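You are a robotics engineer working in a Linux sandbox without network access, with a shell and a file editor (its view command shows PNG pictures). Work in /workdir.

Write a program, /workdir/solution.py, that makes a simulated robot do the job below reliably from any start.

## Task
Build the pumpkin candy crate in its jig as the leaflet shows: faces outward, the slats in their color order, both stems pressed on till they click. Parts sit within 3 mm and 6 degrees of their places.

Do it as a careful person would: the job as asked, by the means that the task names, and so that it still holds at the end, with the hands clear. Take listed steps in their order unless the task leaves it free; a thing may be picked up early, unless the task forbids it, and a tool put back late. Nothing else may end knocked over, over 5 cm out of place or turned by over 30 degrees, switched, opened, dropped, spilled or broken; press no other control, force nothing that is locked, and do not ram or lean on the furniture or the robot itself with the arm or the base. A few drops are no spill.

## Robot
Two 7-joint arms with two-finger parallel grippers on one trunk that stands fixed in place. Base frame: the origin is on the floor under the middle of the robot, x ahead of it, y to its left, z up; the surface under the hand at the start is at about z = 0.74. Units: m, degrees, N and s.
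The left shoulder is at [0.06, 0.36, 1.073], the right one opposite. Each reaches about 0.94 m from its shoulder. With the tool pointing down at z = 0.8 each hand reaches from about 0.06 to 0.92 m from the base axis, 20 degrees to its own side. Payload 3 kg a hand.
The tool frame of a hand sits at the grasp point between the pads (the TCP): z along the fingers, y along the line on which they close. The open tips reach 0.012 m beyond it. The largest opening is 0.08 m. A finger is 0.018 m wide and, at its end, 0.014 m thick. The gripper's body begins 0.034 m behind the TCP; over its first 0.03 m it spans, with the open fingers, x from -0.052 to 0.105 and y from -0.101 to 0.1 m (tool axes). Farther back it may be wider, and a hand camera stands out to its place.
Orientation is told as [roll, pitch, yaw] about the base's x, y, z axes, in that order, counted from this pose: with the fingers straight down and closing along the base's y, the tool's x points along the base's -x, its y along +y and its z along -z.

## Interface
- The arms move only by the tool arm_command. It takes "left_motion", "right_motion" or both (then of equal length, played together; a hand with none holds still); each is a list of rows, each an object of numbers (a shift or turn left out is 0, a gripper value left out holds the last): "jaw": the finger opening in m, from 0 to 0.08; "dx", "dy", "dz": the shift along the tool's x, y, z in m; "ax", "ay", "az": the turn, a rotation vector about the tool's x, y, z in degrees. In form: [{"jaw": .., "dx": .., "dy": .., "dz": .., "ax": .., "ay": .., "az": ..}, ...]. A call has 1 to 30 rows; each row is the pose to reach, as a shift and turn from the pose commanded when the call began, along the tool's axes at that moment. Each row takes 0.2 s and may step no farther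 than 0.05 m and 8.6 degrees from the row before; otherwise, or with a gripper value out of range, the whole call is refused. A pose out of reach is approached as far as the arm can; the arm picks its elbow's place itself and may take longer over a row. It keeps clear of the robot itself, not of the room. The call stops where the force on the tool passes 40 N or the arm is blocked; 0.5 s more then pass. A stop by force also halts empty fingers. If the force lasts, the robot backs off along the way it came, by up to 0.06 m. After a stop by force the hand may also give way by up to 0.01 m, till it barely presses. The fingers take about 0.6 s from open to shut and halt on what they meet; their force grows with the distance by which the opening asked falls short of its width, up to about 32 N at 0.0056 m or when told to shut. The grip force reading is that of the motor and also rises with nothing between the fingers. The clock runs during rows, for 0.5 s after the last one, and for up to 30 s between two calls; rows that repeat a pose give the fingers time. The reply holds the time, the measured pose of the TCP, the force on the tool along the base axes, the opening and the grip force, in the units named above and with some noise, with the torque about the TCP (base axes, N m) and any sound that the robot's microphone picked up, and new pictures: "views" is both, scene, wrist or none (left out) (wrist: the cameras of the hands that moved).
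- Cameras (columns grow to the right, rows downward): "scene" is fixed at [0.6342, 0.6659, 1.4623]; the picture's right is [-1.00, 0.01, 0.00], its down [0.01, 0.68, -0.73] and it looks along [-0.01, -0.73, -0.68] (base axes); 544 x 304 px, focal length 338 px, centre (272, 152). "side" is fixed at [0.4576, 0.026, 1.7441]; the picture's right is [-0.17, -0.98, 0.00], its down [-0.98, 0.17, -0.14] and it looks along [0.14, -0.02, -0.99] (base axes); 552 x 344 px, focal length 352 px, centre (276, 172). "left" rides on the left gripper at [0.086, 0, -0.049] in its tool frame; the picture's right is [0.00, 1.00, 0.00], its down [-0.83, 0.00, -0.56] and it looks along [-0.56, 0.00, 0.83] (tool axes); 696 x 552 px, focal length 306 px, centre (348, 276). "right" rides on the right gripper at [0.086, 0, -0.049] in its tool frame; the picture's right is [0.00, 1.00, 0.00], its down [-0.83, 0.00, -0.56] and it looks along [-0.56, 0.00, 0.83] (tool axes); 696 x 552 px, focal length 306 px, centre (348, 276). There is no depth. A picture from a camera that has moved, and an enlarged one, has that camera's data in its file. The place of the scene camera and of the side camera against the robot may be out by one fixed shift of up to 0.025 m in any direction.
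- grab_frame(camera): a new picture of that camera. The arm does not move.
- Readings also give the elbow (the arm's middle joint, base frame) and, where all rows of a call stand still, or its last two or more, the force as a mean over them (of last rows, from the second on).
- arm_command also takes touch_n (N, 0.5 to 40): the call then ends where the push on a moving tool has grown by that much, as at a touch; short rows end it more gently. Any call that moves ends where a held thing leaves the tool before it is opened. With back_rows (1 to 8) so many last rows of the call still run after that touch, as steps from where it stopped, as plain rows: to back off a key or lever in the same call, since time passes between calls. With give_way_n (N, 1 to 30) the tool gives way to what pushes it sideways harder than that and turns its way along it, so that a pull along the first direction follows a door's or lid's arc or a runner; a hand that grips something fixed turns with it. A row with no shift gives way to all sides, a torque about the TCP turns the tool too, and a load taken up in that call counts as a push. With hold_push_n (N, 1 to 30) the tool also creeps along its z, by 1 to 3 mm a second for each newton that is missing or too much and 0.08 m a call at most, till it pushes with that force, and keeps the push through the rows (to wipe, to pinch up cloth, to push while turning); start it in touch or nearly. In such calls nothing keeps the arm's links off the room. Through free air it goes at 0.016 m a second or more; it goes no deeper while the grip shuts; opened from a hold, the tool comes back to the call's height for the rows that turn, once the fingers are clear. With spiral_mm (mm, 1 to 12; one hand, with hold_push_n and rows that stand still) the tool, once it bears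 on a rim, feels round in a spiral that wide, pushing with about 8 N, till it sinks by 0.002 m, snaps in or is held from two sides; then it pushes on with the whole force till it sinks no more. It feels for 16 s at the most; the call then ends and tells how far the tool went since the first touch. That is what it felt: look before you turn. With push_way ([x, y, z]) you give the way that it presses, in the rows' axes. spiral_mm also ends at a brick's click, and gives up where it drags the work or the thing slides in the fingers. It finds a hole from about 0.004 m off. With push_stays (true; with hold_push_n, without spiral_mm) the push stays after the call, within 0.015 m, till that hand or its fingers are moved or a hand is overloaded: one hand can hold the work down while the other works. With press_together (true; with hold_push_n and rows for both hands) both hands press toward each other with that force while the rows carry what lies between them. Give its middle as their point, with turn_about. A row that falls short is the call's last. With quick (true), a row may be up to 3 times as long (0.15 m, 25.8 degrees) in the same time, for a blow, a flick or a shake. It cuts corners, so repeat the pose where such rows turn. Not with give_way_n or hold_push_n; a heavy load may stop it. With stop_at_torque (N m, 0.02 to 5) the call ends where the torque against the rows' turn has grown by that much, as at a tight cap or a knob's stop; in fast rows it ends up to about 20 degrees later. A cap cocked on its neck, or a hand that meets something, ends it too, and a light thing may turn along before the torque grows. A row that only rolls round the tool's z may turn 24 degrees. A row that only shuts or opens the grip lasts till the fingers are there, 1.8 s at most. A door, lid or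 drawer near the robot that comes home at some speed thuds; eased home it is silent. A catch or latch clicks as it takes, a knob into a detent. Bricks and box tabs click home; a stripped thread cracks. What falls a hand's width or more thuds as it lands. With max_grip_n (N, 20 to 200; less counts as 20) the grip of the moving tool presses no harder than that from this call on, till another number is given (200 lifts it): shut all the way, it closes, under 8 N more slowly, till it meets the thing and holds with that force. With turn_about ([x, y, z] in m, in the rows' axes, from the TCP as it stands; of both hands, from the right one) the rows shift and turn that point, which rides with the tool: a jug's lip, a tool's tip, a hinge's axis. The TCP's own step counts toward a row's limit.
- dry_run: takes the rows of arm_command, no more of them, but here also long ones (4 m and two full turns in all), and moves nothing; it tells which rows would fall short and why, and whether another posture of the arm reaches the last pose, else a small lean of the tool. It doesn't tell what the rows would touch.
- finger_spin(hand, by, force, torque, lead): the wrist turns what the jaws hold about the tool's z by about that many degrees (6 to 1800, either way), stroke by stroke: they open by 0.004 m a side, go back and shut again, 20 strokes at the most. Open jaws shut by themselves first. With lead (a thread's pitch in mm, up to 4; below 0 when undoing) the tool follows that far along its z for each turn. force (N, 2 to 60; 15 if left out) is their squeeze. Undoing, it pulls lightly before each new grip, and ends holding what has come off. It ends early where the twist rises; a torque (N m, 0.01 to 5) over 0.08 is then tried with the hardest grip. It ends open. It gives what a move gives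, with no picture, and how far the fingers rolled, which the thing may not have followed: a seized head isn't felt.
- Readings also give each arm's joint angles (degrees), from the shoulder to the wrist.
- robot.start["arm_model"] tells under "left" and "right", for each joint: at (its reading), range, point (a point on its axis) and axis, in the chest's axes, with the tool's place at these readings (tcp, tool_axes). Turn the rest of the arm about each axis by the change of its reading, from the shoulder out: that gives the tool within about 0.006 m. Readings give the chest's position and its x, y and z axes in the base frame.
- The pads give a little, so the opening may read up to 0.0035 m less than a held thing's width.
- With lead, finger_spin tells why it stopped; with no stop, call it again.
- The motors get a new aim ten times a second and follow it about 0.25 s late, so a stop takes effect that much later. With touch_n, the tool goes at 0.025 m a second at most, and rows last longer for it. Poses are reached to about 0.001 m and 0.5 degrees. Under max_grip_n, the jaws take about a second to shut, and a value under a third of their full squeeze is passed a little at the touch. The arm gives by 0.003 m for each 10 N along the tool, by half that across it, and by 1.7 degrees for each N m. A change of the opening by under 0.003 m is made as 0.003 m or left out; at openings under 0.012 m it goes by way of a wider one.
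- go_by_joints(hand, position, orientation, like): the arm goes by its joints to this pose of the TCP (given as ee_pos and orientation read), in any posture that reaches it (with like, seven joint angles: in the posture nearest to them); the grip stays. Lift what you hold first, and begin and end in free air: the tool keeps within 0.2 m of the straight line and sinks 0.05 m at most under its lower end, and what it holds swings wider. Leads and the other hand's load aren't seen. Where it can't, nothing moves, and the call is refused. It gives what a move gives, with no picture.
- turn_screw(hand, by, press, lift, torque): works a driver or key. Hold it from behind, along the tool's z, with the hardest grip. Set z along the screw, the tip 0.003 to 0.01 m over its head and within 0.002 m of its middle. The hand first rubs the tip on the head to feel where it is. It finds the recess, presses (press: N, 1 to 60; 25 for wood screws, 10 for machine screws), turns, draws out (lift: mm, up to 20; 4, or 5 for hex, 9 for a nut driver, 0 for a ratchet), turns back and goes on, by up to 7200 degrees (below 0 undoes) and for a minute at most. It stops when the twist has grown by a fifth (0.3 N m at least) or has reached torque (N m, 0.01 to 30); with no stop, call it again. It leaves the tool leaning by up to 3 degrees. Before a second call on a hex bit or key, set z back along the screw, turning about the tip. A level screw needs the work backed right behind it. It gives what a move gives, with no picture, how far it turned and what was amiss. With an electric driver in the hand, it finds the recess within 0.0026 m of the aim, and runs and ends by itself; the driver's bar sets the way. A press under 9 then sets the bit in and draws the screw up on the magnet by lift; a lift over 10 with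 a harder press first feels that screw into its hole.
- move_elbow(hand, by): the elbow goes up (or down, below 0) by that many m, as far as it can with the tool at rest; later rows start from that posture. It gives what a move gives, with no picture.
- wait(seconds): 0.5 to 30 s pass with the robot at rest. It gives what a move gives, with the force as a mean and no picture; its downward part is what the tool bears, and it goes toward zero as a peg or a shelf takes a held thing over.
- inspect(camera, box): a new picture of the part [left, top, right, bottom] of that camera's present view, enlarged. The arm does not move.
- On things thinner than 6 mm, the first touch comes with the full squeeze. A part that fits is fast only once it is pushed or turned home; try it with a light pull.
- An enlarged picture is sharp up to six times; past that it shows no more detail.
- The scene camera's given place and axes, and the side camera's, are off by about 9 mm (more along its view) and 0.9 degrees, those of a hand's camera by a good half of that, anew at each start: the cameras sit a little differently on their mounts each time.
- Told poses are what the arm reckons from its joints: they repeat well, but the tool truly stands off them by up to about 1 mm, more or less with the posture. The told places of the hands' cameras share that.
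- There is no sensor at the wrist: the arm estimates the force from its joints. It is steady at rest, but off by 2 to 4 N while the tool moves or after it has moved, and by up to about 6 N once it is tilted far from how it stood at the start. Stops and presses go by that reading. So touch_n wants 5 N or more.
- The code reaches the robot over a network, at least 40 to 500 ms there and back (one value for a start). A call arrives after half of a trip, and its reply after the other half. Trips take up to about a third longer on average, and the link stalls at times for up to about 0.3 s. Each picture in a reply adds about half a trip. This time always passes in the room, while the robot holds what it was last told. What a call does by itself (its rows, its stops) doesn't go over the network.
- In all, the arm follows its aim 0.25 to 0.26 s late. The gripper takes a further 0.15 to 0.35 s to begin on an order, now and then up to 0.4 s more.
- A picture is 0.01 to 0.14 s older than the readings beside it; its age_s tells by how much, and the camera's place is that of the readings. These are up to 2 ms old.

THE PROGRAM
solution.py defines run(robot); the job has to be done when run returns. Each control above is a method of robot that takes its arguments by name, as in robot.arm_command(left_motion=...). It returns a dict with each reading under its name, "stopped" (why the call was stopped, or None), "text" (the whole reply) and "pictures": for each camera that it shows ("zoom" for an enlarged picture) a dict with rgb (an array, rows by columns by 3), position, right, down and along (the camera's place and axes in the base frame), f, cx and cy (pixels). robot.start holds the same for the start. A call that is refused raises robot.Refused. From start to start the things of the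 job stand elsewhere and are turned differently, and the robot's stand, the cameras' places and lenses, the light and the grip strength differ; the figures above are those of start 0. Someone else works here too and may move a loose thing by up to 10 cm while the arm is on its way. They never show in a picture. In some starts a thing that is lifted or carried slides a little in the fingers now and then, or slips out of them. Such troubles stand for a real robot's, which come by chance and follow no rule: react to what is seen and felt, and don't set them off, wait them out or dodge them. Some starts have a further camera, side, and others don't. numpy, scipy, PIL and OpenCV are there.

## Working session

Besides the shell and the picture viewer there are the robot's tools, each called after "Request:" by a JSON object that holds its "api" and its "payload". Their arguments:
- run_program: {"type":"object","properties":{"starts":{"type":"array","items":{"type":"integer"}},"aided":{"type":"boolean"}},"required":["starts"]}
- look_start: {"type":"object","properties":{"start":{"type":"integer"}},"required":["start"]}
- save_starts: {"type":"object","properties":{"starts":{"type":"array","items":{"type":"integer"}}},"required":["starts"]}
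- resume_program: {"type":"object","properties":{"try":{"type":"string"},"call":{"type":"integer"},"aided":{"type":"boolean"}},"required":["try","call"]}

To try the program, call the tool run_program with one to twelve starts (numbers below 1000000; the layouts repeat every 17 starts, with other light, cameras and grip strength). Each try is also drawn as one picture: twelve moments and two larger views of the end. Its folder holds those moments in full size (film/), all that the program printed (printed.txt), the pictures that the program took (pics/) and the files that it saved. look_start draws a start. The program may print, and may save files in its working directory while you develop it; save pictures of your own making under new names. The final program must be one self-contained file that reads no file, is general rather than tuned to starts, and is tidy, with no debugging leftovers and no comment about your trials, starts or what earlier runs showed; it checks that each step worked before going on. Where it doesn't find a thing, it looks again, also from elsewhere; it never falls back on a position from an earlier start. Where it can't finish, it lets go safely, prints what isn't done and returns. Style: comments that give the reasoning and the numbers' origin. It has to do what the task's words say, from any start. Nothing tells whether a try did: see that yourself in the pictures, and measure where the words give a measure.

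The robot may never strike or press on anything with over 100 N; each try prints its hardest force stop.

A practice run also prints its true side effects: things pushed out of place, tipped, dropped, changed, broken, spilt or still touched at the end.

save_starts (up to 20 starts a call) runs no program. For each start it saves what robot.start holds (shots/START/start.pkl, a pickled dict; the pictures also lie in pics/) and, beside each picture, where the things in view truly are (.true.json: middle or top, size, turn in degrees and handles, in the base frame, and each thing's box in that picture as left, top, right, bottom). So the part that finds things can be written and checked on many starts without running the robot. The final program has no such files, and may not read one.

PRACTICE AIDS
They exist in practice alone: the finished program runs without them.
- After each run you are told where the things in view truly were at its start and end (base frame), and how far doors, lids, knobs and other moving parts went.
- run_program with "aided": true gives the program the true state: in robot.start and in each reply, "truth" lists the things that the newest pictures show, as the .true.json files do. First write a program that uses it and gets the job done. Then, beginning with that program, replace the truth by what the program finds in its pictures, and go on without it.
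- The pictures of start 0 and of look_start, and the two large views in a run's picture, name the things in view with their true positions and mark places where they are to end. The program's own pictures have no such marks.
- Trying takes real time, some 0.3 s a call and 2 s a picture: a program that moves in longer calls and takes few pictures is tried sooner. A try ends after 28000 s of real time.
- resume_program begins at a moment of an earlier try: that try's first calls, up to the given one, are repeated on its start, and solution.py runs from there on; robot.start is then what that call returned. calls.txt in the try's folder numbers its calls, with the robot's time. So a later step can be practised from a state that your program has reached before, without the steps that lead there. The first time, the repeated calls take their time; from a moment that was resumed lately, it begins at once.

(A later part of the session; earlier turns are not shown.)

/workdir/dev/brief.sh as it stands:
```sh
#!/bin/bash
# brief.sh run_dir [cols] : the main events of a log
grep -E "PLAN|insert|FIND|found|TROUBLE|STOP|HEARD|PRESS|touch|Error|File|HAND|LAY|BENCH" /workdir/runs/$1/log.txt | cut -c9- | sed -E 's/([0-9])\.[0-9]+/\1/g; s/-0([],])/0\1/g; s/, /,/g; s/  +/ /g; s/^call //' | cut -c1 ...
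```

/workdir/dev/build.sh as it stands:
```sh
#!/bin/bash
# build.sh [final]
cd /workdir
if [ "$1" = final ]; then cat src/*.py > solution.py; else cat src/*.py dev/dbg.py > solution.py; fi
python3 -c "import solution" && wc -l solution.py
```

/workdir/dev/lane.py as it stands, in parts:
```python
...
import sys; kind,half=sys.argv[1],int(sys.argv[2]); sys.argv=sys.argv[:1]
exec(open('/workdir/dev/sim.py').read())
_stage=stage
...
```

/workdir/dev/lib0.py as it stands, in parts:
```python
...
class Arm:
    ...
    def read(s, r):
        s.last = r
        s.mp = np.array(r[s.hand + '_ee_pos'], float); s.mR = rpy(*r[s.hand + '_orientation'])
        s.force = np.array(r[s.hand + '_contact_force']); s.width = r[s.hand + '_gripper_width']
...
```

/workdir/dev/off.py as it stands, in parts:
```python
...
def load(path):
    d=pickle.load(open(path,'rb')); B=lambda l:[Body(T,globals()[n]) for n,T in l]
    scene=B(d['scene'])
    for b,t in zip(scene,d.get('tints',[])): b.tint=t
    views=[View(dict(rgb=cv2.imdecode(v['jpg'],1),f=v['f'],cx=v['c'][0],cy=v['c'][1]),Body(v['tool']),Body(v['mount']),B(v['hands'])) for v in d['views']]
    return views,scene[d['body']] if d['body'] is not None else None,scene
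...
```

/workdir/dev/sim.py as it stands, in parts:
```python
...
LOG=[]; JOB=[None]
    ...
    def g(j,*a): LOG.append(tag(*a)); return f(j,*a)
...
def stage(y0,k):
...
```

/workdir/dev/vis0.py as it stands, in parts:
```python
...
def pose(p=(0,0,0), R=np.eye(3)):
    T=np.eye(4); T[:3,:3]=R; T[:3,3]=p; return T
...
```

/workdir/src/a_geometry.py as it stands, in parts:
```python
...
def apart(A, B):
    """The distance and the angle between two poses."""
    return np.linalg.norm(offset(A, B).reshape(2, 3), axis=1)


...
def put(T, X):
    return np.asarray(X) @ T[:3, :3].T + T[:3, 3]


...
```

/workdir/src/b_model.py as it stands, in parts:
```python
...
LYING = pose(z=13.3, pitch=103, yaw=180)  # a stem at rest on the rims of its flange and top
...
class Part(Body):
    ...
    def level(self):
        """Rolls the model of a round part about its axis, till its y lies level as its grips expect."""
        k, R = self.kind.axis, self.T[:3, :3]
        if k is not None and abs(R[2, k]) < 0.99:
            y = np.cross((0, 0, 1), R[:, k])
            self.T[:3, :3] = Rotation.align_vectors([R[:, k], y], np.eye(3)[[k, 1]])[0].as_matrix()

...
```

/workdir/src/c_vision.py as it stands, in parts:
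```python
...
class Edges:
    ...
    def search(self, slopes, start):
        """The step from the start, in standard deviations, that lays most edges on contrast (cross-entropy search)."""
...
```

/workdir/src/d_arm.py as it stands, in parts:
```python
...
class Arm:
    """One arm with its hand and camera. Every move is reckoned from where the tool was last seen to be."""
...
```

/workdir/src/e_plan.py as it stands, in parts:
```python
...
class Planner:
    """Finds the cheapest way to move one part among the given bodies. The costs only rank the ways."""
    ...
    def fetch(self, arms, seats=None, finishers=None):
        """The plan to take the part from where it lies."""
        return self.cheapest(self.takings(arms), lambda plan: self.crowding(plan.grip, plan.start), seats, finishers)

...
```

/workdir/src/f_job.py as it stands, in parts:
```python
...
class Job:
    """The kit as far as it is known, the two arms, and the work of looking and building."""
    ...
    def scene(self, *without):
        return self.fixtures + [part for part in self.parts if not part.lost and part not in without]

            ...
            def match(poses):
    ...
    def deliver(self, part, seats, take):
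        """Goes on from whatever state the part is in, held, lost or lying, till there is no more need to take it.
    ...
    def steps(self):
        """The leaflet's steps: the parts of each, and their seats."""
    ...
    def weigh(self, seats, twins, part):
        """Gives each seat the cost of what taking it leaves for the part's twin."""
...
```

```bash
cd /workdir && python3 - <<'EOF'
for s in (78,79):
    L=[l.split() for l in open(f'runs/030_start{s}/calls.txt')]
    print(s,set(' '.join(l[3:]) for l in L))
    out='';last=0
    for l in L:
        n,t=int(l[0]),float(l[1]); c={'arm_command':'a','inspect':'i','dry_run':'d','go_by_joints':'J'}[l[3].strip(':,')]
        if (380 if s==78 else 440)<n<(560 if s==78 else 680):
            if n%10==0: out+=f' [{n}]'
            out+=c+(f'{t-last:.0f}' if c=='a' or t-last>3 else '')+('!' if len(l)>4 else '')
        last=t
    print(out)
EOF
```

```text
78 {'dry_run', 'inspect', 'go_by_joints', 'arm_command'}
dda4ia2a3a2a2d [390]dda5a4da4iia3i [400]ia5iia2iia3ii [410]a3a3iia5a4Jda5i [420]a2a3a2a2da6a3da4i [430]ia2iia3iia3a2i [440]ia4a5ddd12dda6a2 [450]ia2a3a2a2da4a2a2a5 [460]a1iida4ida4id [470]a3ida5ia12a1da4i [480]da4ida4ida4id [490]a5ia5a1Jda4ida4 [500]ida4ida4ida5i [510]a5a1Jd17a5ia5da5i [520]d9a5a1ia5a1iida4 [530]ida4ida4ida5i [540]a12a1Jda4ida4id [550]a4ida4ida5ia5a1
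79 {'dry_run', 'inspect', 'go_by_joints', 'arm_command'}
a4ia2a3a2a2ddd [450]a5a4da4iia3iia3 [460]iia6iia3iia3a3 [470]iia5a5Jda6ia2a3 [480]a2a2da6a4da4iia3 [490]iia3iia3a2iia5 [500]Ja5ddd13ddddd [510]da7a1ia2a3a2a2a3a5 [520]a1iida4ida5id [530]a4ida5id8a4ida4 [540]ida4ida4ida5i [550]a6a1Jda4ida4id [560]a4ida4ida5ia6a1 [570]d12a5ia5d6a5ia5d6a5 [580]ia5iida4ida5i [590]da4ida5id8a4id [600]a4ida4ida4ida5 [610]ia6a1Jda4ida4i [620]da4ida4ida5ia5 [630]a1d11a5ia5d5a5ia5d5 [640]a5a1ia6a1iida4i [650]da5ida4ida5id8 [660]a4ida4ida4ida4 [670]ida5ia5a1Jda4i
```

```bash
cd /workdir && dev/brief.sh 029_start62 150 | grep -i -E "stem|LAY|found" | head -24; echo; dev/brief.sh 029_start61 150 | grep -i -E "stem|LAY|found" | head -24
```

```text
40 FIND stem
 found [-179,101,-6,-180,77,-96] axis [ 0 0 0]
52 FIND stem
 found [95,-146,-6,-180,76,-98] axis [ 0 0 0]
111 PLAN stem right cost 11 drop 0 w 32 grip [-9,-1,8,126,-43,-126] from [98,-135,0,0,-15,45] to [-112,-78,0,0,-15,143] slack 28 142
123 LAY [-112,-77,60,0,-15,143]
123 FIND stem
 found [-106,-94,-6,180,76,-44] axis [-0 0 0]
524 PLAN stem left cost 13 drop 0 w 38 grip [-9,0,8,-103,20,85] from [-177,110,0,0,0,-165] to [-189,-84,0,0,0,-69] slack 209 103
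538 LAY [-190,-83,60,0,0,-68]
538 FIND stem
 found [-180,-84,-6,180,76,0] axis [-0 0. 0]
557 PLAN stem left cost 22 drop 3 w 25 grip [-6,0,17,0,-58,0] from [-198,-84,-5,0,45,179] to [0,92,132,0,-57,-89] slack 171 98
566 insert stem left cost 9 drop 3 w 25 grip [-6,0,17,0,-58,0] from [-198,-84,19,0,45,179] to [0,92,132,0,-57,-89] slack 179 98
594 PLAN stem right cost 22 drop 1 w 25 grip [-6,0,17,0,-66,0] from [-119,-81,-4,0,37,135] to [0,-92,130,0,-65,90] slack 202 106
602 insert stem right cost 9 drop 1 w 25 grip [-6,0,17,0,-66,0] from [-120,-81,20,0,37,135] to [0,-92,130,0,-66,90] slack 209 108
609 FIND stem
 found [-154,-72,-6,-180,76,148] axis [ 0 -0 0]
626 PLAN stem right cost 12 drop 0 w 30 grip [-9,-1,8,-133,50,45] from [-146,-79,0,0,15,120] to [-191,-83,0,0,15,1] slack 204 194
639 LAY [-191,-83,61,0,15,1]
639 FIND stem
 found [-180,-83,-7,180,77,13] axis [-0 -0 0]
657 PLAN stem left cost 23 drop 3 w 26 grip [-9,0,8,0,-58,0] from [-190,-85,0,0,45,-166] to [-9,-81,124,0,-58,-29] slack 148 90
665 insert stem left cost 15 drop 3 w 26 grip [-9,0,8,0,-58,0] from [-190,-85,25,0,44,-166] to [-9,-81,124,0,-58,-29] slack 154 90

40 FIND stem
 found [-115,-150,-6,-180,76,-105] axis [ 0 0 0]
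52 FIND stem
 found [-155,122,-6,0,0,0] axis [ 0. -0. 1.]
474 PLAN stem right cost 12 drop 0 w 31 grip [-9,1,8,-115,-57,111] from [-114,-139,0,0,0,105] to [-191,-86,0,0,0,-179] slack 194 244
487 LAY [-191,-86,60,0,0,-179]
487 FIND stem
 found [-183,-91,-6,180,76,-15] axis [-0 0 0]
504 PLAN stem right cost 20 drop 3 w 25 grip [-6,0,17,0,-58,0] from [-200,-86,-4,0,45,164] to [0,-92,132,0,-57,90] slack 311 110
513 insert stem right cost 8 drop 3 w 25 grip [-6,0,17,0,-58,0] from [-200,-85,20,0,45,164] to [0,-92,132,0,-57,90] slack 321 110
541 PLAN stem left cost 1 drop 1 w 23 grip [0,0,21,0,0,30] from [-155,121,15,0,0,29] to [0,85,134,0,0,30] slack 196 46
548 insert stem left cost 1 drop 1 w 23 grip [0,0,21,0,0,30] from [-155,121,39,0,0,30] to [0,85,134,0,0,30] slack 200 46
```

```bash
cd /workdir && cat > solution.py <<'EOF'
import numpy as np, cv2
def show(tag, r):
    print(tag, r.get('clock'), r.get('stopped'), r.get('heard'))
    for s in ('left','right'): print(' ', s, r.get(s+'_ee_pos'), r.get(s+'_orientation'), r.get(s+'_gripper_width'))
    print('  ', [(t['centre'], t['yaw'], t['tilt']) for t in r.get('truth', []) if 'stem' in t['name']])
def run(robot):
    r = robot.start; show('start', r)
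    side = min(('left','right'), key=lambda s: r[s+'_ee_pos'][2])
    ims = []
    for cam in (side, 'left' if side=='right' else 'right'):
        p = robot.grab_frame(camera=cam); ims.append(p['pictures'][cam]['rgb'])
        print('  ', [(t['centre'], t['yaw'], t['tilt']) for t in p.get('truth', []) if 'stem' in t['name']])
    cv2.imwrite('probe.jpg', np.hstack(ims)[..., ::-1])
EOF
```

```text
(no output)
```

Request:
{"api": "resume_program", "payload": {"try": "030_start79", "call": 515, "aided": true}}

```text
start 79: the program ran to its end; ended at 1011 s after 2 calls; force stops 0; side effects: none; picture: runs/031_start79/film.png
truly, at the start (base frame, m): pumpkin end middle [0.766, -0.23, 0.815], turned 90.0 degrees; crate divider middle [0.606, -0.23, 0.794], turned -90.0 degrees; pumpkin end middle [0.766, -0.315, 0.815], turned -90.0 degrees; crate divider middle [0.606, -0.315, 0.794], turned -90.0 degrees; black crate slat middle [0.66, 0.195, 0.765], turned -90.0 degrees; black crate slat middle [0.786, 0.195, 0.765], turned -90.0 degrees; green crate slat middle [0.576, 0.195, 0.765], turned -90.0 degrees; green crate slat middle [0.702, 0.195, 0.765], turned -90.0 degrees; purple crate slat middle [0.618, 0.195, 0.765], turned -90.0 degrees; purple crate slat middle [0.744, 0.195, 0.765], turned -90.0 degrees; dowel handle middle [0.595, -0.04, 0.765], turned -90.0 degrees; pumpkin stem middle [0.572, 0.07, 0.76], turned 34.0 degrees; pumpkin stem middle [0.848, -0.177, 0.76], turned 32.0 degrees; folded orange t-shirt middle [0.706, 0.445, 0.771], turned -89.0 degrees; folded orange t-shirt middle [0.716, 0.449, 0.75], turned -91.0 degrees; crate assembly board middle [0.701, -0.04, 0.753], turned -90.0 degrees
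truly, at the end (base frame, m): pumpkin end middle [0.751, 0.043, 0.817], turned 90.0 degrees; crate divider middle [0.751, -0.015, 0.796], turned -90.0 degrees; pumpkin end middle [0.751, -0.121, 0.817], turned -90.0 degrees; crate divider middle [0.751, -0.063, 0.796], turned -90.0 degrees; black crate slat middle [0.799, -0.039, 0.782], turned -90.0 degrees; black crate slat middle [0.703, -0.04, 0.782], turned -90.0 degrees; green crate slat middle [0.799, -0.04, 0.808], turned -90.0 degrees; green crate slat middle [0.703, -0.04, 0.808], turned -90.0 degrees; purple crate slat middle [0.799, -0.04, 0.834], turned -90.0 degrees; purple crate slat middle [0.703, -0.04, 0.834], turned -90.0 degrees; dowel handle middle [0.751, -0.039, 0.873], turned -90.0 degrees; pumpkin stem middle [0.572, 0.07, 0.76], turned 35.0 degrees; pumpkin stem middle [0.645, -0.124, 0.76], turned 94.0 degrees; crate assembly board middle [0.701, -0.04, 0.753], turned -90.0 degrees; crate floor middle [0.751, -0.039, 0.759], turned -90.0 degrees; folded orange t-shirt middle [0.706, 0.445, 0.771], turned -89.0 degrees
start 1009.9 None None
  left [0.5732, 0.0703, 0.7686] [0.2, -0.2, -165.4] 0.0521
  right [0.5339, -0.3653, 1.1598] [-0.1, -10.9, 59.8] 0.0257
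   [([0.572, 0.07, 0.76], 35.0, 103), ([0.645, -0.124, 0.76], 94.0, 103)]
   [([0.572, 0.07, 0.76], 35.0, 103), ([0.645, -0.124, 0.76], 94.0, 103)]
   [([0.572, 0.07, 0.76], 35.0, 103), ([0.645, -0.124, 0.76], 94.0, 103)]
```

Request:
{"api": "resume_program", "payload": {"try": "030_start78", "call": 456, "aided": true}}

```text
start 78: the program ran to its end; ended at 802 s after 2 calls; force stops 0; side effects: cr stem2 is still touched; picture: runs/032_start78/film.png
truly, at the start (base frame, m): pumpkin end middle [0.766, -0.23, 0.815], turned 90.0 degrees; crate divider middle [0.606, -0.23, 0.794], turned -90.0 degrees; pumpkin end middle [0.766, -0.315, 0.815], turned -90.0 degrees; crate divider middle [0.606, -0.315, 0.794], turned -90.0 degrees; black crate slat middle [0.66, 0.195, 0.765], turned -90.0 degrees; black crate slat middle [0.786, 0.195, 0.765], turned -90.0 degrees; green crate slat middle [0.576, 0.195, 0.765], turned -90.0 degrees; green crate slat middle [0.702, 0.195, 0.765], turned -90.0 degrees; purple crate slat middle [0.618, 0.195, 0.765], turned -90.0 degrees; purple crate slat middle [0.744, 0.195, 0.765], turned -90.0 degrees; dowel handle middle [0.595, -0.04, 0.765], turned -90.0 degrees; pumpkin stem middle [0.596, 0.082, 0.772], turned -90.0 degrees; pumpkin stem middle [0.638, -0.181, 0.76], turned -18.0 degrees; folded orange t-shirt middle [0.706, 0.445, 0.771], turned -89.0 degrees; folded orange t-shirt middle [0.716, 0.449, 0.75], turned -91.0 degrees; crate assembly board middle [0.701, -0.04, 0.753], turned -90.0 degrees
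truly, at the end (base frame, m): pumpkin end middle [0.751, 0.042, 0.817], turned 90.0 degrees; crate divider middle [0.75, -0.016, 0.796], turned -90.0 degrees; pumpkin end middle [0.75, -0.122, 0.817], turned -90.0 degrees; crate divider middle [0.75, -0.064, 0.796], turned -90.0 degrees; black crate slat middle [0.799, -0.04, 0.782], turned -90.0 degrees; black crate slat middle [0.703, -0.04, 0.782], turned -90.0 degrees; green crate slat middle [0.799, -0.04, 0.808], turned -90.0 degrees; green crate slat middle [0.703, -0.039, 0.808], turned -90.0 degrees; purple crate slat middle [0.799, -0.04, 0.834], turned -90.0 degrees; purple crate slat middle [0.702, -0.04, 0.834], turned -90.0 degrees; dowel handle middle [0.751, -0.04, 0.873], turned -90.0 degrees; pumpkin stem middle [0.596, 0.082, 0.772], turned -90.0 degrees; pumpkin stem middle [0.639, -0.178, 0.857], turned -1.0 degrees; crate assembly board middle [0.701, -0.04, 0.753], turned -90.0 degrees; crate floor middle [0.751, -0.04, 0.759], turned -90.0 degrees; pumpkin lid middle [0.786, -0.465, 0.777], turned -90.0 degrees
start 801.6 None None
  left [0.5354, 0.2863, 1.1597] [0.1, -11.1, -60.1] 0.0205
  right [0.6372, -0.1793, 0.864] [0.1, -0.8, 105.0] 0.0242
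   [([0.596, 0.082, 0.772], -90.0, 0), ([0.639, -0.178, 0.857], -1.0, 103)]
   [([0.596, 0.082, 0.772], -90.0, 0), ([0.639, -0.178, 0.857], -1.0, 103)]
   [([0.596, 0.082, 0.772], -90.0, 0), ([0.639, -0.178, 0.857], -1.0, 103)]
```

```bash
cd /workdir && python3 - <<'EOF'
import glob,re
for r in sorted(glob.glob('runs/0[12]*/log.txt')):
    L=open(r).read().splitlines(); last=None
    for i,l in enumerate(L):
        m=re.search(r'(PLAN|HANDOVER|insert) (\w+( slat)?) .* w (\d+) .*from (\[.*?\]) to (\[.*?\]|None)',l)
        if m: last=m; n0=i
        real='left the tool' in l and last and last.group(2)=='stem'
        if real or 'BENCH DROP stem' in l:
            f=next((k for k in L[i:i+400] if re.search(r'found \[|nowhere|BENCH truth',k)),'')
            sh=lambda s:re.sub(r'\.\d+| ','',s)
            if real: print(r[5:16],'REAL',last.group(1),'w',last.group(4),sh(last.group(5)),sh(last.group(6)),re.search(r'row \d+',l).group(0),'->',sh(f[8:60]))
            else: print(r[5:16],'bench',sh(re.search(r'at (\[\S+ \S+ \S+)',l).group(1)),'->',*[sh(x) for x in re.findall(r'\((\[.*?\])',f) if not re.match(r'\[-15[45].0, -?12[123].0, [234]|\[-?[01].0, -?8[67].0, 12',x)])
EOF
```

```text
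018_start2/ bench [-102,-87,73, -> [-156,122,3] [-107,-120,-9]
025_start36 REAL PLAN w 26 [-106,-133,-3,-0,0,93] [-189,86,-3,0,0,165] row 4 -> found[-87,-126,-6,-180,76,43]ax
025_start37 REAL PLAN w 39 [-91,-57,-3,0,0,174] [-189,-85,-3,0,-0,-105] row 5 -> found[-89,-105,-6,180,76,-20]ax
025_start40 REAL insert w 23 [-155,121,39,0,-0,-0] [0,86,134,0,-0,0] row 6 -> call1059TROUBLEitisnowheretobeseen
025_start46 REAL insert w 23 [-155,120,40,0,0,30] [-0,-86,134,-0,0,29] row 14 -> found[-84,28,-9,3,-5,-152]axis
026_start48 bench [-92,-81,118, -> [-123,-70,-9]
026_start48 bench [-116,126,105, -> [-180,123,-7] [-131,-76,-9]
026_start48 bench [-106,132,49, -> [-112,51,-9] [-131,-76,-9]
026_start49 bench [-154,122,53, -> [-111,-129,-9]
026_start49 bench [-154,122,53, -> [-111,-129,-9]
026_start50 bench [87,-132,73, -> [82,-139,-9]
026_start51 REAL insert w 26 [-120,-112,26,-0,45,-177] [-8,-81,123,-0,-58,-30] row 4 -> found[-92,-88,-6,-180,76,-67]ax
026_start51 bench [-167,61,102, -> [-156,122,4] [-324,-638,-757]
026_start51 bench [-142,86,121, -> [-180,113,-6] [-324,-638,-757]
026_start51 bench [-169,113,99, -> [-229,114,-17] [-324,-638,-757]
026_start52 bench [-112,-89,69, -> [-123,-124,-9]
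026_start53 bench [-155,-102,104, -> [-156,122,3] [-156,-72,-9]
026_start53 bench [-181,-80,12, -> [-156,122,3] [-192,-87,-9]
026_start56 bench [-76,-131,88, -> [-61,-121,-1]
026_start56 bench [-148,102,120, ->
026_start56 bench [-80,-78,120, -> [-91,-46,-1]
026_start56 REAL PLAN w 25 [-91,-46,9,-0,-20,-8] [0,-86,133,0,-19,0] row 6 -> found[-106,-57,-6,180,76,38]axi
026_start57 bench [0,87,137, -> [-24,132,-7] [-18,-347,-18]
026_start57 bench [-69,-284,83, -> [-30,-466,-18]
026_start58 bench [-133,68,121, -> [-202,113,-9] [-231,-226,-17]
026_start58 bench [-155,128,52, -> [-509,277,-757] [-231,-226,-17]
026_start58 bench [-179,-85,13, -> [-509,277,-757] [-194,-94,-8]
026_start58 bench [-156,-94,133, -> [-509,277,-757] [-437,173,-757]
026_start59 bench [-114,13,119, -> [-120,30,-0]
026_start59 bench [-120,29,120, -> [-119,31,-0]
028_start48 bench [-84,-257,118, -> [-77,-272,9]
028_start50 bench [86,-132,18, -> [69,-132,-9]
028_start51 bench [-105,-123,67, -> [-122,-86,-9]
029_start62 REAL insert w 25 [-120,-81,20,-0,37,135] [-0,-92,130,0,-66,90] row 7 -> found[-154,-72,-6,-180,76,148]a
029_start69 REAL PLAN w 39 [-112,-80,0,0,-30,-15] [-189,-85,0,0,-30,74] row 19 -> found[-182,-1,-6,180,76,19]axis
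```

```bash
cd /workdir; cat > solution.py <<'EOF'
import numpy as np, cv2
def run(robot):
    ims=[robot.inspect(camera='left',box=[248,330,448,490])['pictures']['zoom']['rgb']]
    for w in list(range(46,18,-3)):
        r = robot.arm_command(left_motion=[{'jaw':w/1000}]*2, views='wrist')
        print(w, r['left_gripper_width'], r['left_gripper_force'], [(t['centre'], t['yaw'], t['tilt']) for t in r.get('truth', []) if 'stem' in t['name']][:1])
        if w in (37,28): ims.append(robot.inspect(camera='left',box=[248,330,448,490])['pictures']['zoom']['rgb'])
    cv2.imwrite('probe.jpg', cv2.resize(np.hstack(ims)[..., ::-1],None,fx=.6,fy=.6))
EOF
```

```text
(no output)
```

Request:
{"api": "resume_program", "payload": {"try": "030_start79", "call": 515, "aided": true}}

```text
start 79: the program ran to its end; ended at 1027 s after 13 calls; force stops 0; side effects: cr stem1 is still touched; picture: runs/033_start79/film.png
truly, at the start (base frame, m): pumpkin end middle [0.766, -0.23, 0.815], turned 90.0 degrees; crate divider middle [0.606, -0.23, 0.794], turned -90.0 degrees; pumpkin end middle [0.766, -0.315, 0.815], turned -90.0 degrees; crate divider middle [0.606, -0.315, 0.794], turned -90.0 degrees; black crate slat middle [0.66, 0.195, 0.765], turned -90.0 degrees; black crate slat middle [0.786, 0.195, 0.765], turned -90.0 degrees; green crate slat middle [0.576, 0.195, 0.765], turned -90.0 degrees; green crate slat middle [0.702, 0.195, 0.765], turned -90.0 degrees; purple crate slat middle [0.618, 0.195, 0.765], turned -90.0 degrees; purple crate slat middle [0.744, 0.195, 0.765], turned -90.0 degrees; dowel handle middle [0.595, -0.04, 0.765], turned -90.0 degrees; pumpkin stem middle [0.572, 0.07, 0.76], turned 34.0 degrees; pumpkin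 stem middle [0.848, -0.177, 0.76], turned 32.0 degrees; folded orange t-shirt middle [0.706, 0.445, 0.771], turned -89.0 degrees; folded orange t-shirt middle [0.716, 0.449, 0.75], turned -91.0 degrees; crate assembly board middle [0.701, -0.04, 0.753], turned -90.0 degrees
truly, at the end (base frame, m): pumpkin end middle [0.751, 0.043, 0.817], turned 90.0 degrees; crate divider middle [0.751, -0.015, 0.796], turned -90.0 degrees; pumpkin end middle [0.751, -0.121, 0.817], turned -90.0 degrees; crate divider middle [0.751, -0.063, 0.796], turned -90.0 degrees; black crate slat middle [0.799, -0.039, 0.782], turned -90.0 degrees; black crate slat middle [0.703, -0.04, 0.782], turned -90.0 degrees; green crate slat middle [0.799, -0.04, 0.808], turned -90.0 degrees; green crate slat middle [0.703, -0.04, 0.808], turned -90.0 degrees; purple crate slat middle [0.799, -0.04, 0.834], turned -90.0 degrees; purple crate slat middle [0.703, -0.04, 0.834], turned -90.0 degrees; dowel handle middle [0.751, -0.039, 0.873], turned -90.0 degrees; pumpkin stem middle [0.555, 0.067, 0.76], turned 66.0 degrees; pumpkin stem middle [0.645, -0.124, 0.76], turned 94.0 degrees; crate assembly board middle [0.701, -0.04, 0.753], turned -90.0 degrees; crate floor middle [0.751, -0.039, 0.759], turned -90.0 degrees; folded orange t-shirt middle [0.706, 0.445, 0.771], turned -89.0 degrees
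46 0.0462 0.1 [([0.572, 0.07, 0.76], 35.0, 103)]
43 0.0431 0.1 [([0.572, 0.07, 0.76], 35.0, 103)]
40 0.0403 0.2 [([0.572, 0.07, 0.76], 34.0, 103)]
37 0.0347 0.1 [([0.558, 0.07, 0.76], 89.0, 103)]
34 0.0338 0.1 [([0.558, 0.07, 0.76], 89.0, 103)]
31 0.0307 0.0 [([0.558, 0.069, 0.76], 85.0, 103)]
28 0.0276 0.0 [([0.558, 0.068, 0.76], 83.0, 103)]
25 0.0248 0.0 [([0.559, 0.067, 0.76], 82.0, 103)]
22 0.0217 0.0 [([0.559, 0.066, 0.76], 79.0, 103)]
19 0.0186 0.1 [([0.555, 0.067, 0.76], 66.0, 103)]
```

View /workdir/runs/033_start79/probe.jpg

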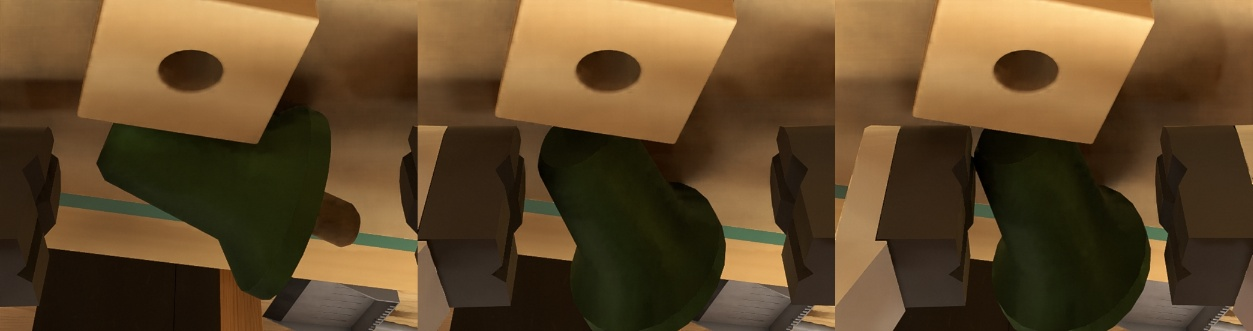

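```bash
cd /workdir && dev/build.sh final
python3 - <<'EOF'
import glob,re,pickle
out={}
for r in sorted(glob.glob('runs/02[5-9]_*/log.txt')):
    n=int(re.search(r'start(\d+)',r).group(1))%17; t=open(r).read().split('PLAN')[0]
    f=[eval(x) for x in re.findall(r'  found (\[.*?\]) axis',t)]
    if len(f)==2: out[n]=f
pickle.dump(out,open('dev/layouts.pkl','wb')); print(sorted(out))
EOF
cat > dev/risk.py <<'EOF'
# paper robot on the 17 layouts' stems, with a drop-risk metric: python3 dev/risk.py half
import sys; args=sys.argv[1:]; sys.argv=sys.argv[:1]
exec(open('/workdir/dev/sim.py').read())
LAY=pickle.load(open('/workdir/dev/layouts.pkl','rb'))
Y0={**dict.fromkeys((5,7,8,12,13),-90),**dict.fromkeys((10,11,14,15),-40),**dict.fromkeys((0,1,3),10),**dict.fromkeys((2,4,6,9,16),60)}
ROWS=[]; RISK=[]
_f=Arm.follow
def follow(a,poses,jaw=None,touch=None):
    if a.load and a.load.name=='stem':
        for A,T in zip([a.tool.world]+poses,poses):
            if apart(A,T).max()>1: ROWS.append(put(T@a.load.T,a.load.middle))
    return _f(a,poses,jaw,touch)
Arm.follow=follow
_l=Job.let_go
def let_go(j,*a):
    if ROWS:
        X=np.array(ROWS); ROWS.clear(); lam=12+0.5*(X[:,2]+9).clip(0); r=100*np.mean(np.exp(-(X[:,0]+270)/lam)+.5*np.exp(-(190-X[:,0]).clip(0)/lam)); RISK.append(r)
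        LOG.append(f'({X[-1,0]:.0f},{X[-1,1]:.0f} h{X[:,2].max():.0f} n{len(X)} r{r:.0f})')
    _l(j,*a)
Job.let_go=let_go
total=0
for n in (sorted(LAY)[int(args[0])::2] if len(args)==1 else map(int,args)):
    j,_,_=stage(Y0[n],0); LOG.clear(); RISK.clear(); t=time.time()
    for s,v in zip(j.stems,LAY[n]): s.T=pose(*v); s.level()
    order=[(p,parts,seats) for parts,seats in j.steps() for p in parts]
    try:
      with contextlib.redirect_stdout(io.StringIO()):
        for part,parts,seats in order:
            seats=[s for s in seats if s not in j.placed.values()]
            for s in j.stems:
                if part in j.ends: j.part=s; j.deliver(s,[],j.take_aside)
            if part in j.stems:
                j.part=part; j.weigh(seats,[w for w in parts if w is not part and w not in j.placed],part); j.deliver(part,seats,j.take_for_seat)
            else: part.T=seats[0].where(); j.placed[part]=seats[0]
    except Trouble: LOG.append('FAIL')
    total+=sum(RISK); print(n,f'R{sum(RISK):.0f} {time.time()-t:.0f}s',' '.join(LOG).replace('pick','').replace(' lay ','>').replace(' ins ','>')[:200],flush=True)
print('total',round(total))
EOF
(timeout 560 python3 dev/risk.py 0 > /tmp/r0.txt 2>&1 &); timeout 560 python3 dev/risk.py 1 > /tmp/r1.txt 2>&1; while pgrep -f risk.py >/dev/null; do sleep 3; done; sort -n /tmp/r0.txt /tmp/r1.txt | tee dev/risk_before.txt
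```

```text
1762 solution.py
[0, 1, 2, 3, 4, 5, 6, 7, 8, 9, 10, 11, 12, 13, 14, 15, 16]
0 R16 6s l26>(0,-87 h149 n46 r6) l23>(0,86 h149 n26 r9)
total 175
total 205
1 R28 30s r39>(-112,-79 h66 n33 r7) r39>(-191,-85 h26 n31 r2) r25>(0,-86 h149 n44 r10) l23>(0,86 h149 n26 r9)
2 R30 25s r26>(-191,-85 h100 n36 r10) r25>(0,-86 h149 n44 r10) l23>(-0,86 h149 n26 r9)
3 R21 45s l39>(-191,-85 h25 n25 r1) l25>(-0,86 h149 n44 r10) r23>(0,-87 h149 n25 r9)
4 R25 59s r32>(-113,80 h85 n36 r2) r25>(0,-86 h149 n45 r9) r39>(-191,85 h40 n24 r6) l25>(-0,86 h149 n45 r9)
5 R1 239s r28>(-113,80 h41 n35 r1) l26>(-113,80 h15 n13 r0) l26>(-113,80 h15 n13 r0) l26>(-113,80 h15 n13 r0) l26>(-113,80 h15 n13 r0) r26>(-113,80 h15 n13 r0) r26>(-113,80 h15 n13 r0) r26>(-113,80 h15 n13 r0) 
6 R21 51s l23>(0,86 h149 n25 r8) r39>(-191,-85 h51 n40 r3) r25>(0,-86 h149 n44 r10)
7 R27 23s r23>(0,-87 h149 n36 r8) r26>(-191,-85 h22 n24 r8) l25>(-0,86 h149 n44 r10)
8 R32 24s r26>(-191,-85 h71 n44 r13) l25>(-0,86 h149 n44 r10) r23>(0,-87 h149 n36 r8)
9 R26 32s r38>(-191,85 h70 n30 r6) r25>(0,-86 h149 n44 r10) l23>(0,86 h149 n25 r9)
10 R27 24s r31>(-191,-84 h85 n30 r7) r25>(0,-86 h149 n42 r10) l23>(0,86 h149 n25 r9)
11 R23 43s r32>(-113,-80 h55 n33 r1) r38>(-191,-85 h40 n29 r6) l25>(-0,86 h149 n44 r10) l26>(0,-87 h149 n46 r6)
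12 R20 6s r23>(0,-87 h149 n36 r8) l25>(-0,86 h149 n43 r12)
13 R23 46s r23>(-0,-87 h149 n36 r8) r31>(-191,-86 h25 n29 r4) l25>(-0,86 h149 n42 r10)
14 R20 28s r30>(-113,80 h115 n44 r6) l23>(0,86 h149 n25 r8) l26>(0,-87 h149 n46 r6)
15 R26 24s l23>(0,86 h149 n25 r8) r33>(-191,84 h85 n36 r10) l25>(0,-87 h149 n46 r9)
16 R15 25s r26>(-113,-80 h70 n29 r2) l23>(0,86 h149 n25 r8) l26>(0,-87 h149 n46 r6)
```

```bash
cd /workdir && cat > dev/spots.py <<'EOF'
import sys; args=sys.argv[1:]; sys.argv=sys.argv[:1]
exec(open('/workdir/dev/sim.py').read())
for y0 in map(int,args):
  j,part,seats=stage(y0,11); j.stems[1].T=pose(-155,122,-6)
  for x,y,z in ((-112,-80,-20),(-112,80,-20),(-112,0,-20),(-105,-138,-20),(-105,145,-20),(-190,-85,-20),(-65,-232,-2),(-65,235,-20)):
    out=[]
    for yaw in range(-90,91,30):
        part.T=pose(x,y,z,yaw=yaw)@pose(10)@LYING
        pl=Planner(part,j.scene(part)); pl.grips=[g for g in pl.grips if g.true]
        ps=[pl.fetch(j.arms,[s]) for s in seats]
        out.append('/'.join(f'{p.cost:2.0f}' if p else ' -' for p in ps))
    print(y0,(x,y),*out,flush=True)
EOF
(timeout 560 python3 dev/spots.py 60 > /tmp/r0.txt 2>&1 &); timeout 560 python3 dev/spots.py -90 > /tmp/r1.txt 2>&1; while pgrep -f spots.py >/dev/null; do sleep 3; done; cat /tmp/r0.txt /tmp/r1.txt
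```

```text
60 (-112, -80)  -/ -  -/ - 25/23 22/21  -/28 22/24  -/ -
60 (-112, 80)  -/ -  -/ -  -/ -  -/ - 23/25  -/ -  -/ -
60 (-112, 0)  -/ -  -/ - 25/23 22/22 23/25  -/ -  -/ -
60 (-105, -138)  -/ -  -/ -  -/ -  -/ -  -/ -  -/ -  -/ -
60 (-105, 145) 22/22  -/ -  -/ -  -/ -  -/ -  -/ -  -/ -
60 (-190, -85) 20/19  -/28  -/ - 22/22 21/22  -/26 22/22
60 (-65, -232)  -/ - 21/20 22/21 22/22 26/24 22/20 20/19
60 (-65, 235) 22/22  -/ -  -/ - 22/23 23/25 22/23  -/ -
-90 (-112, -80)  -/ -  -/ - 25/23 22/21  -/28  -/ -  -/ -
-90 (-112, 80)  -/ -  -/ -  -/ -  -/ - 23/25  -/ -  -/ -
-90 (-112, 0)  -/ -  -/ - 25/23 22/22 23/25  -/ -  -/ -
-90 (-105, -138)  -/ -  -/ -  -/ -  -/ -  -/ -  -/ -  -/ -
-90 (-105, 145)  -/ -  -/28  -/ -  -/ -  -/ -  -/ -  -/ -
-90 (-190, -85) 20/19  -/28  -/ - 22/22 21/22  -/ - 26/26
-90 (-65, -232)  -/ - 21/20 22/21 24/23  -/ - 22/20 20/19
-90 (-65, 235) 22/23  -/ - 27/25 22/22 23/25 22/23  -/ -
```

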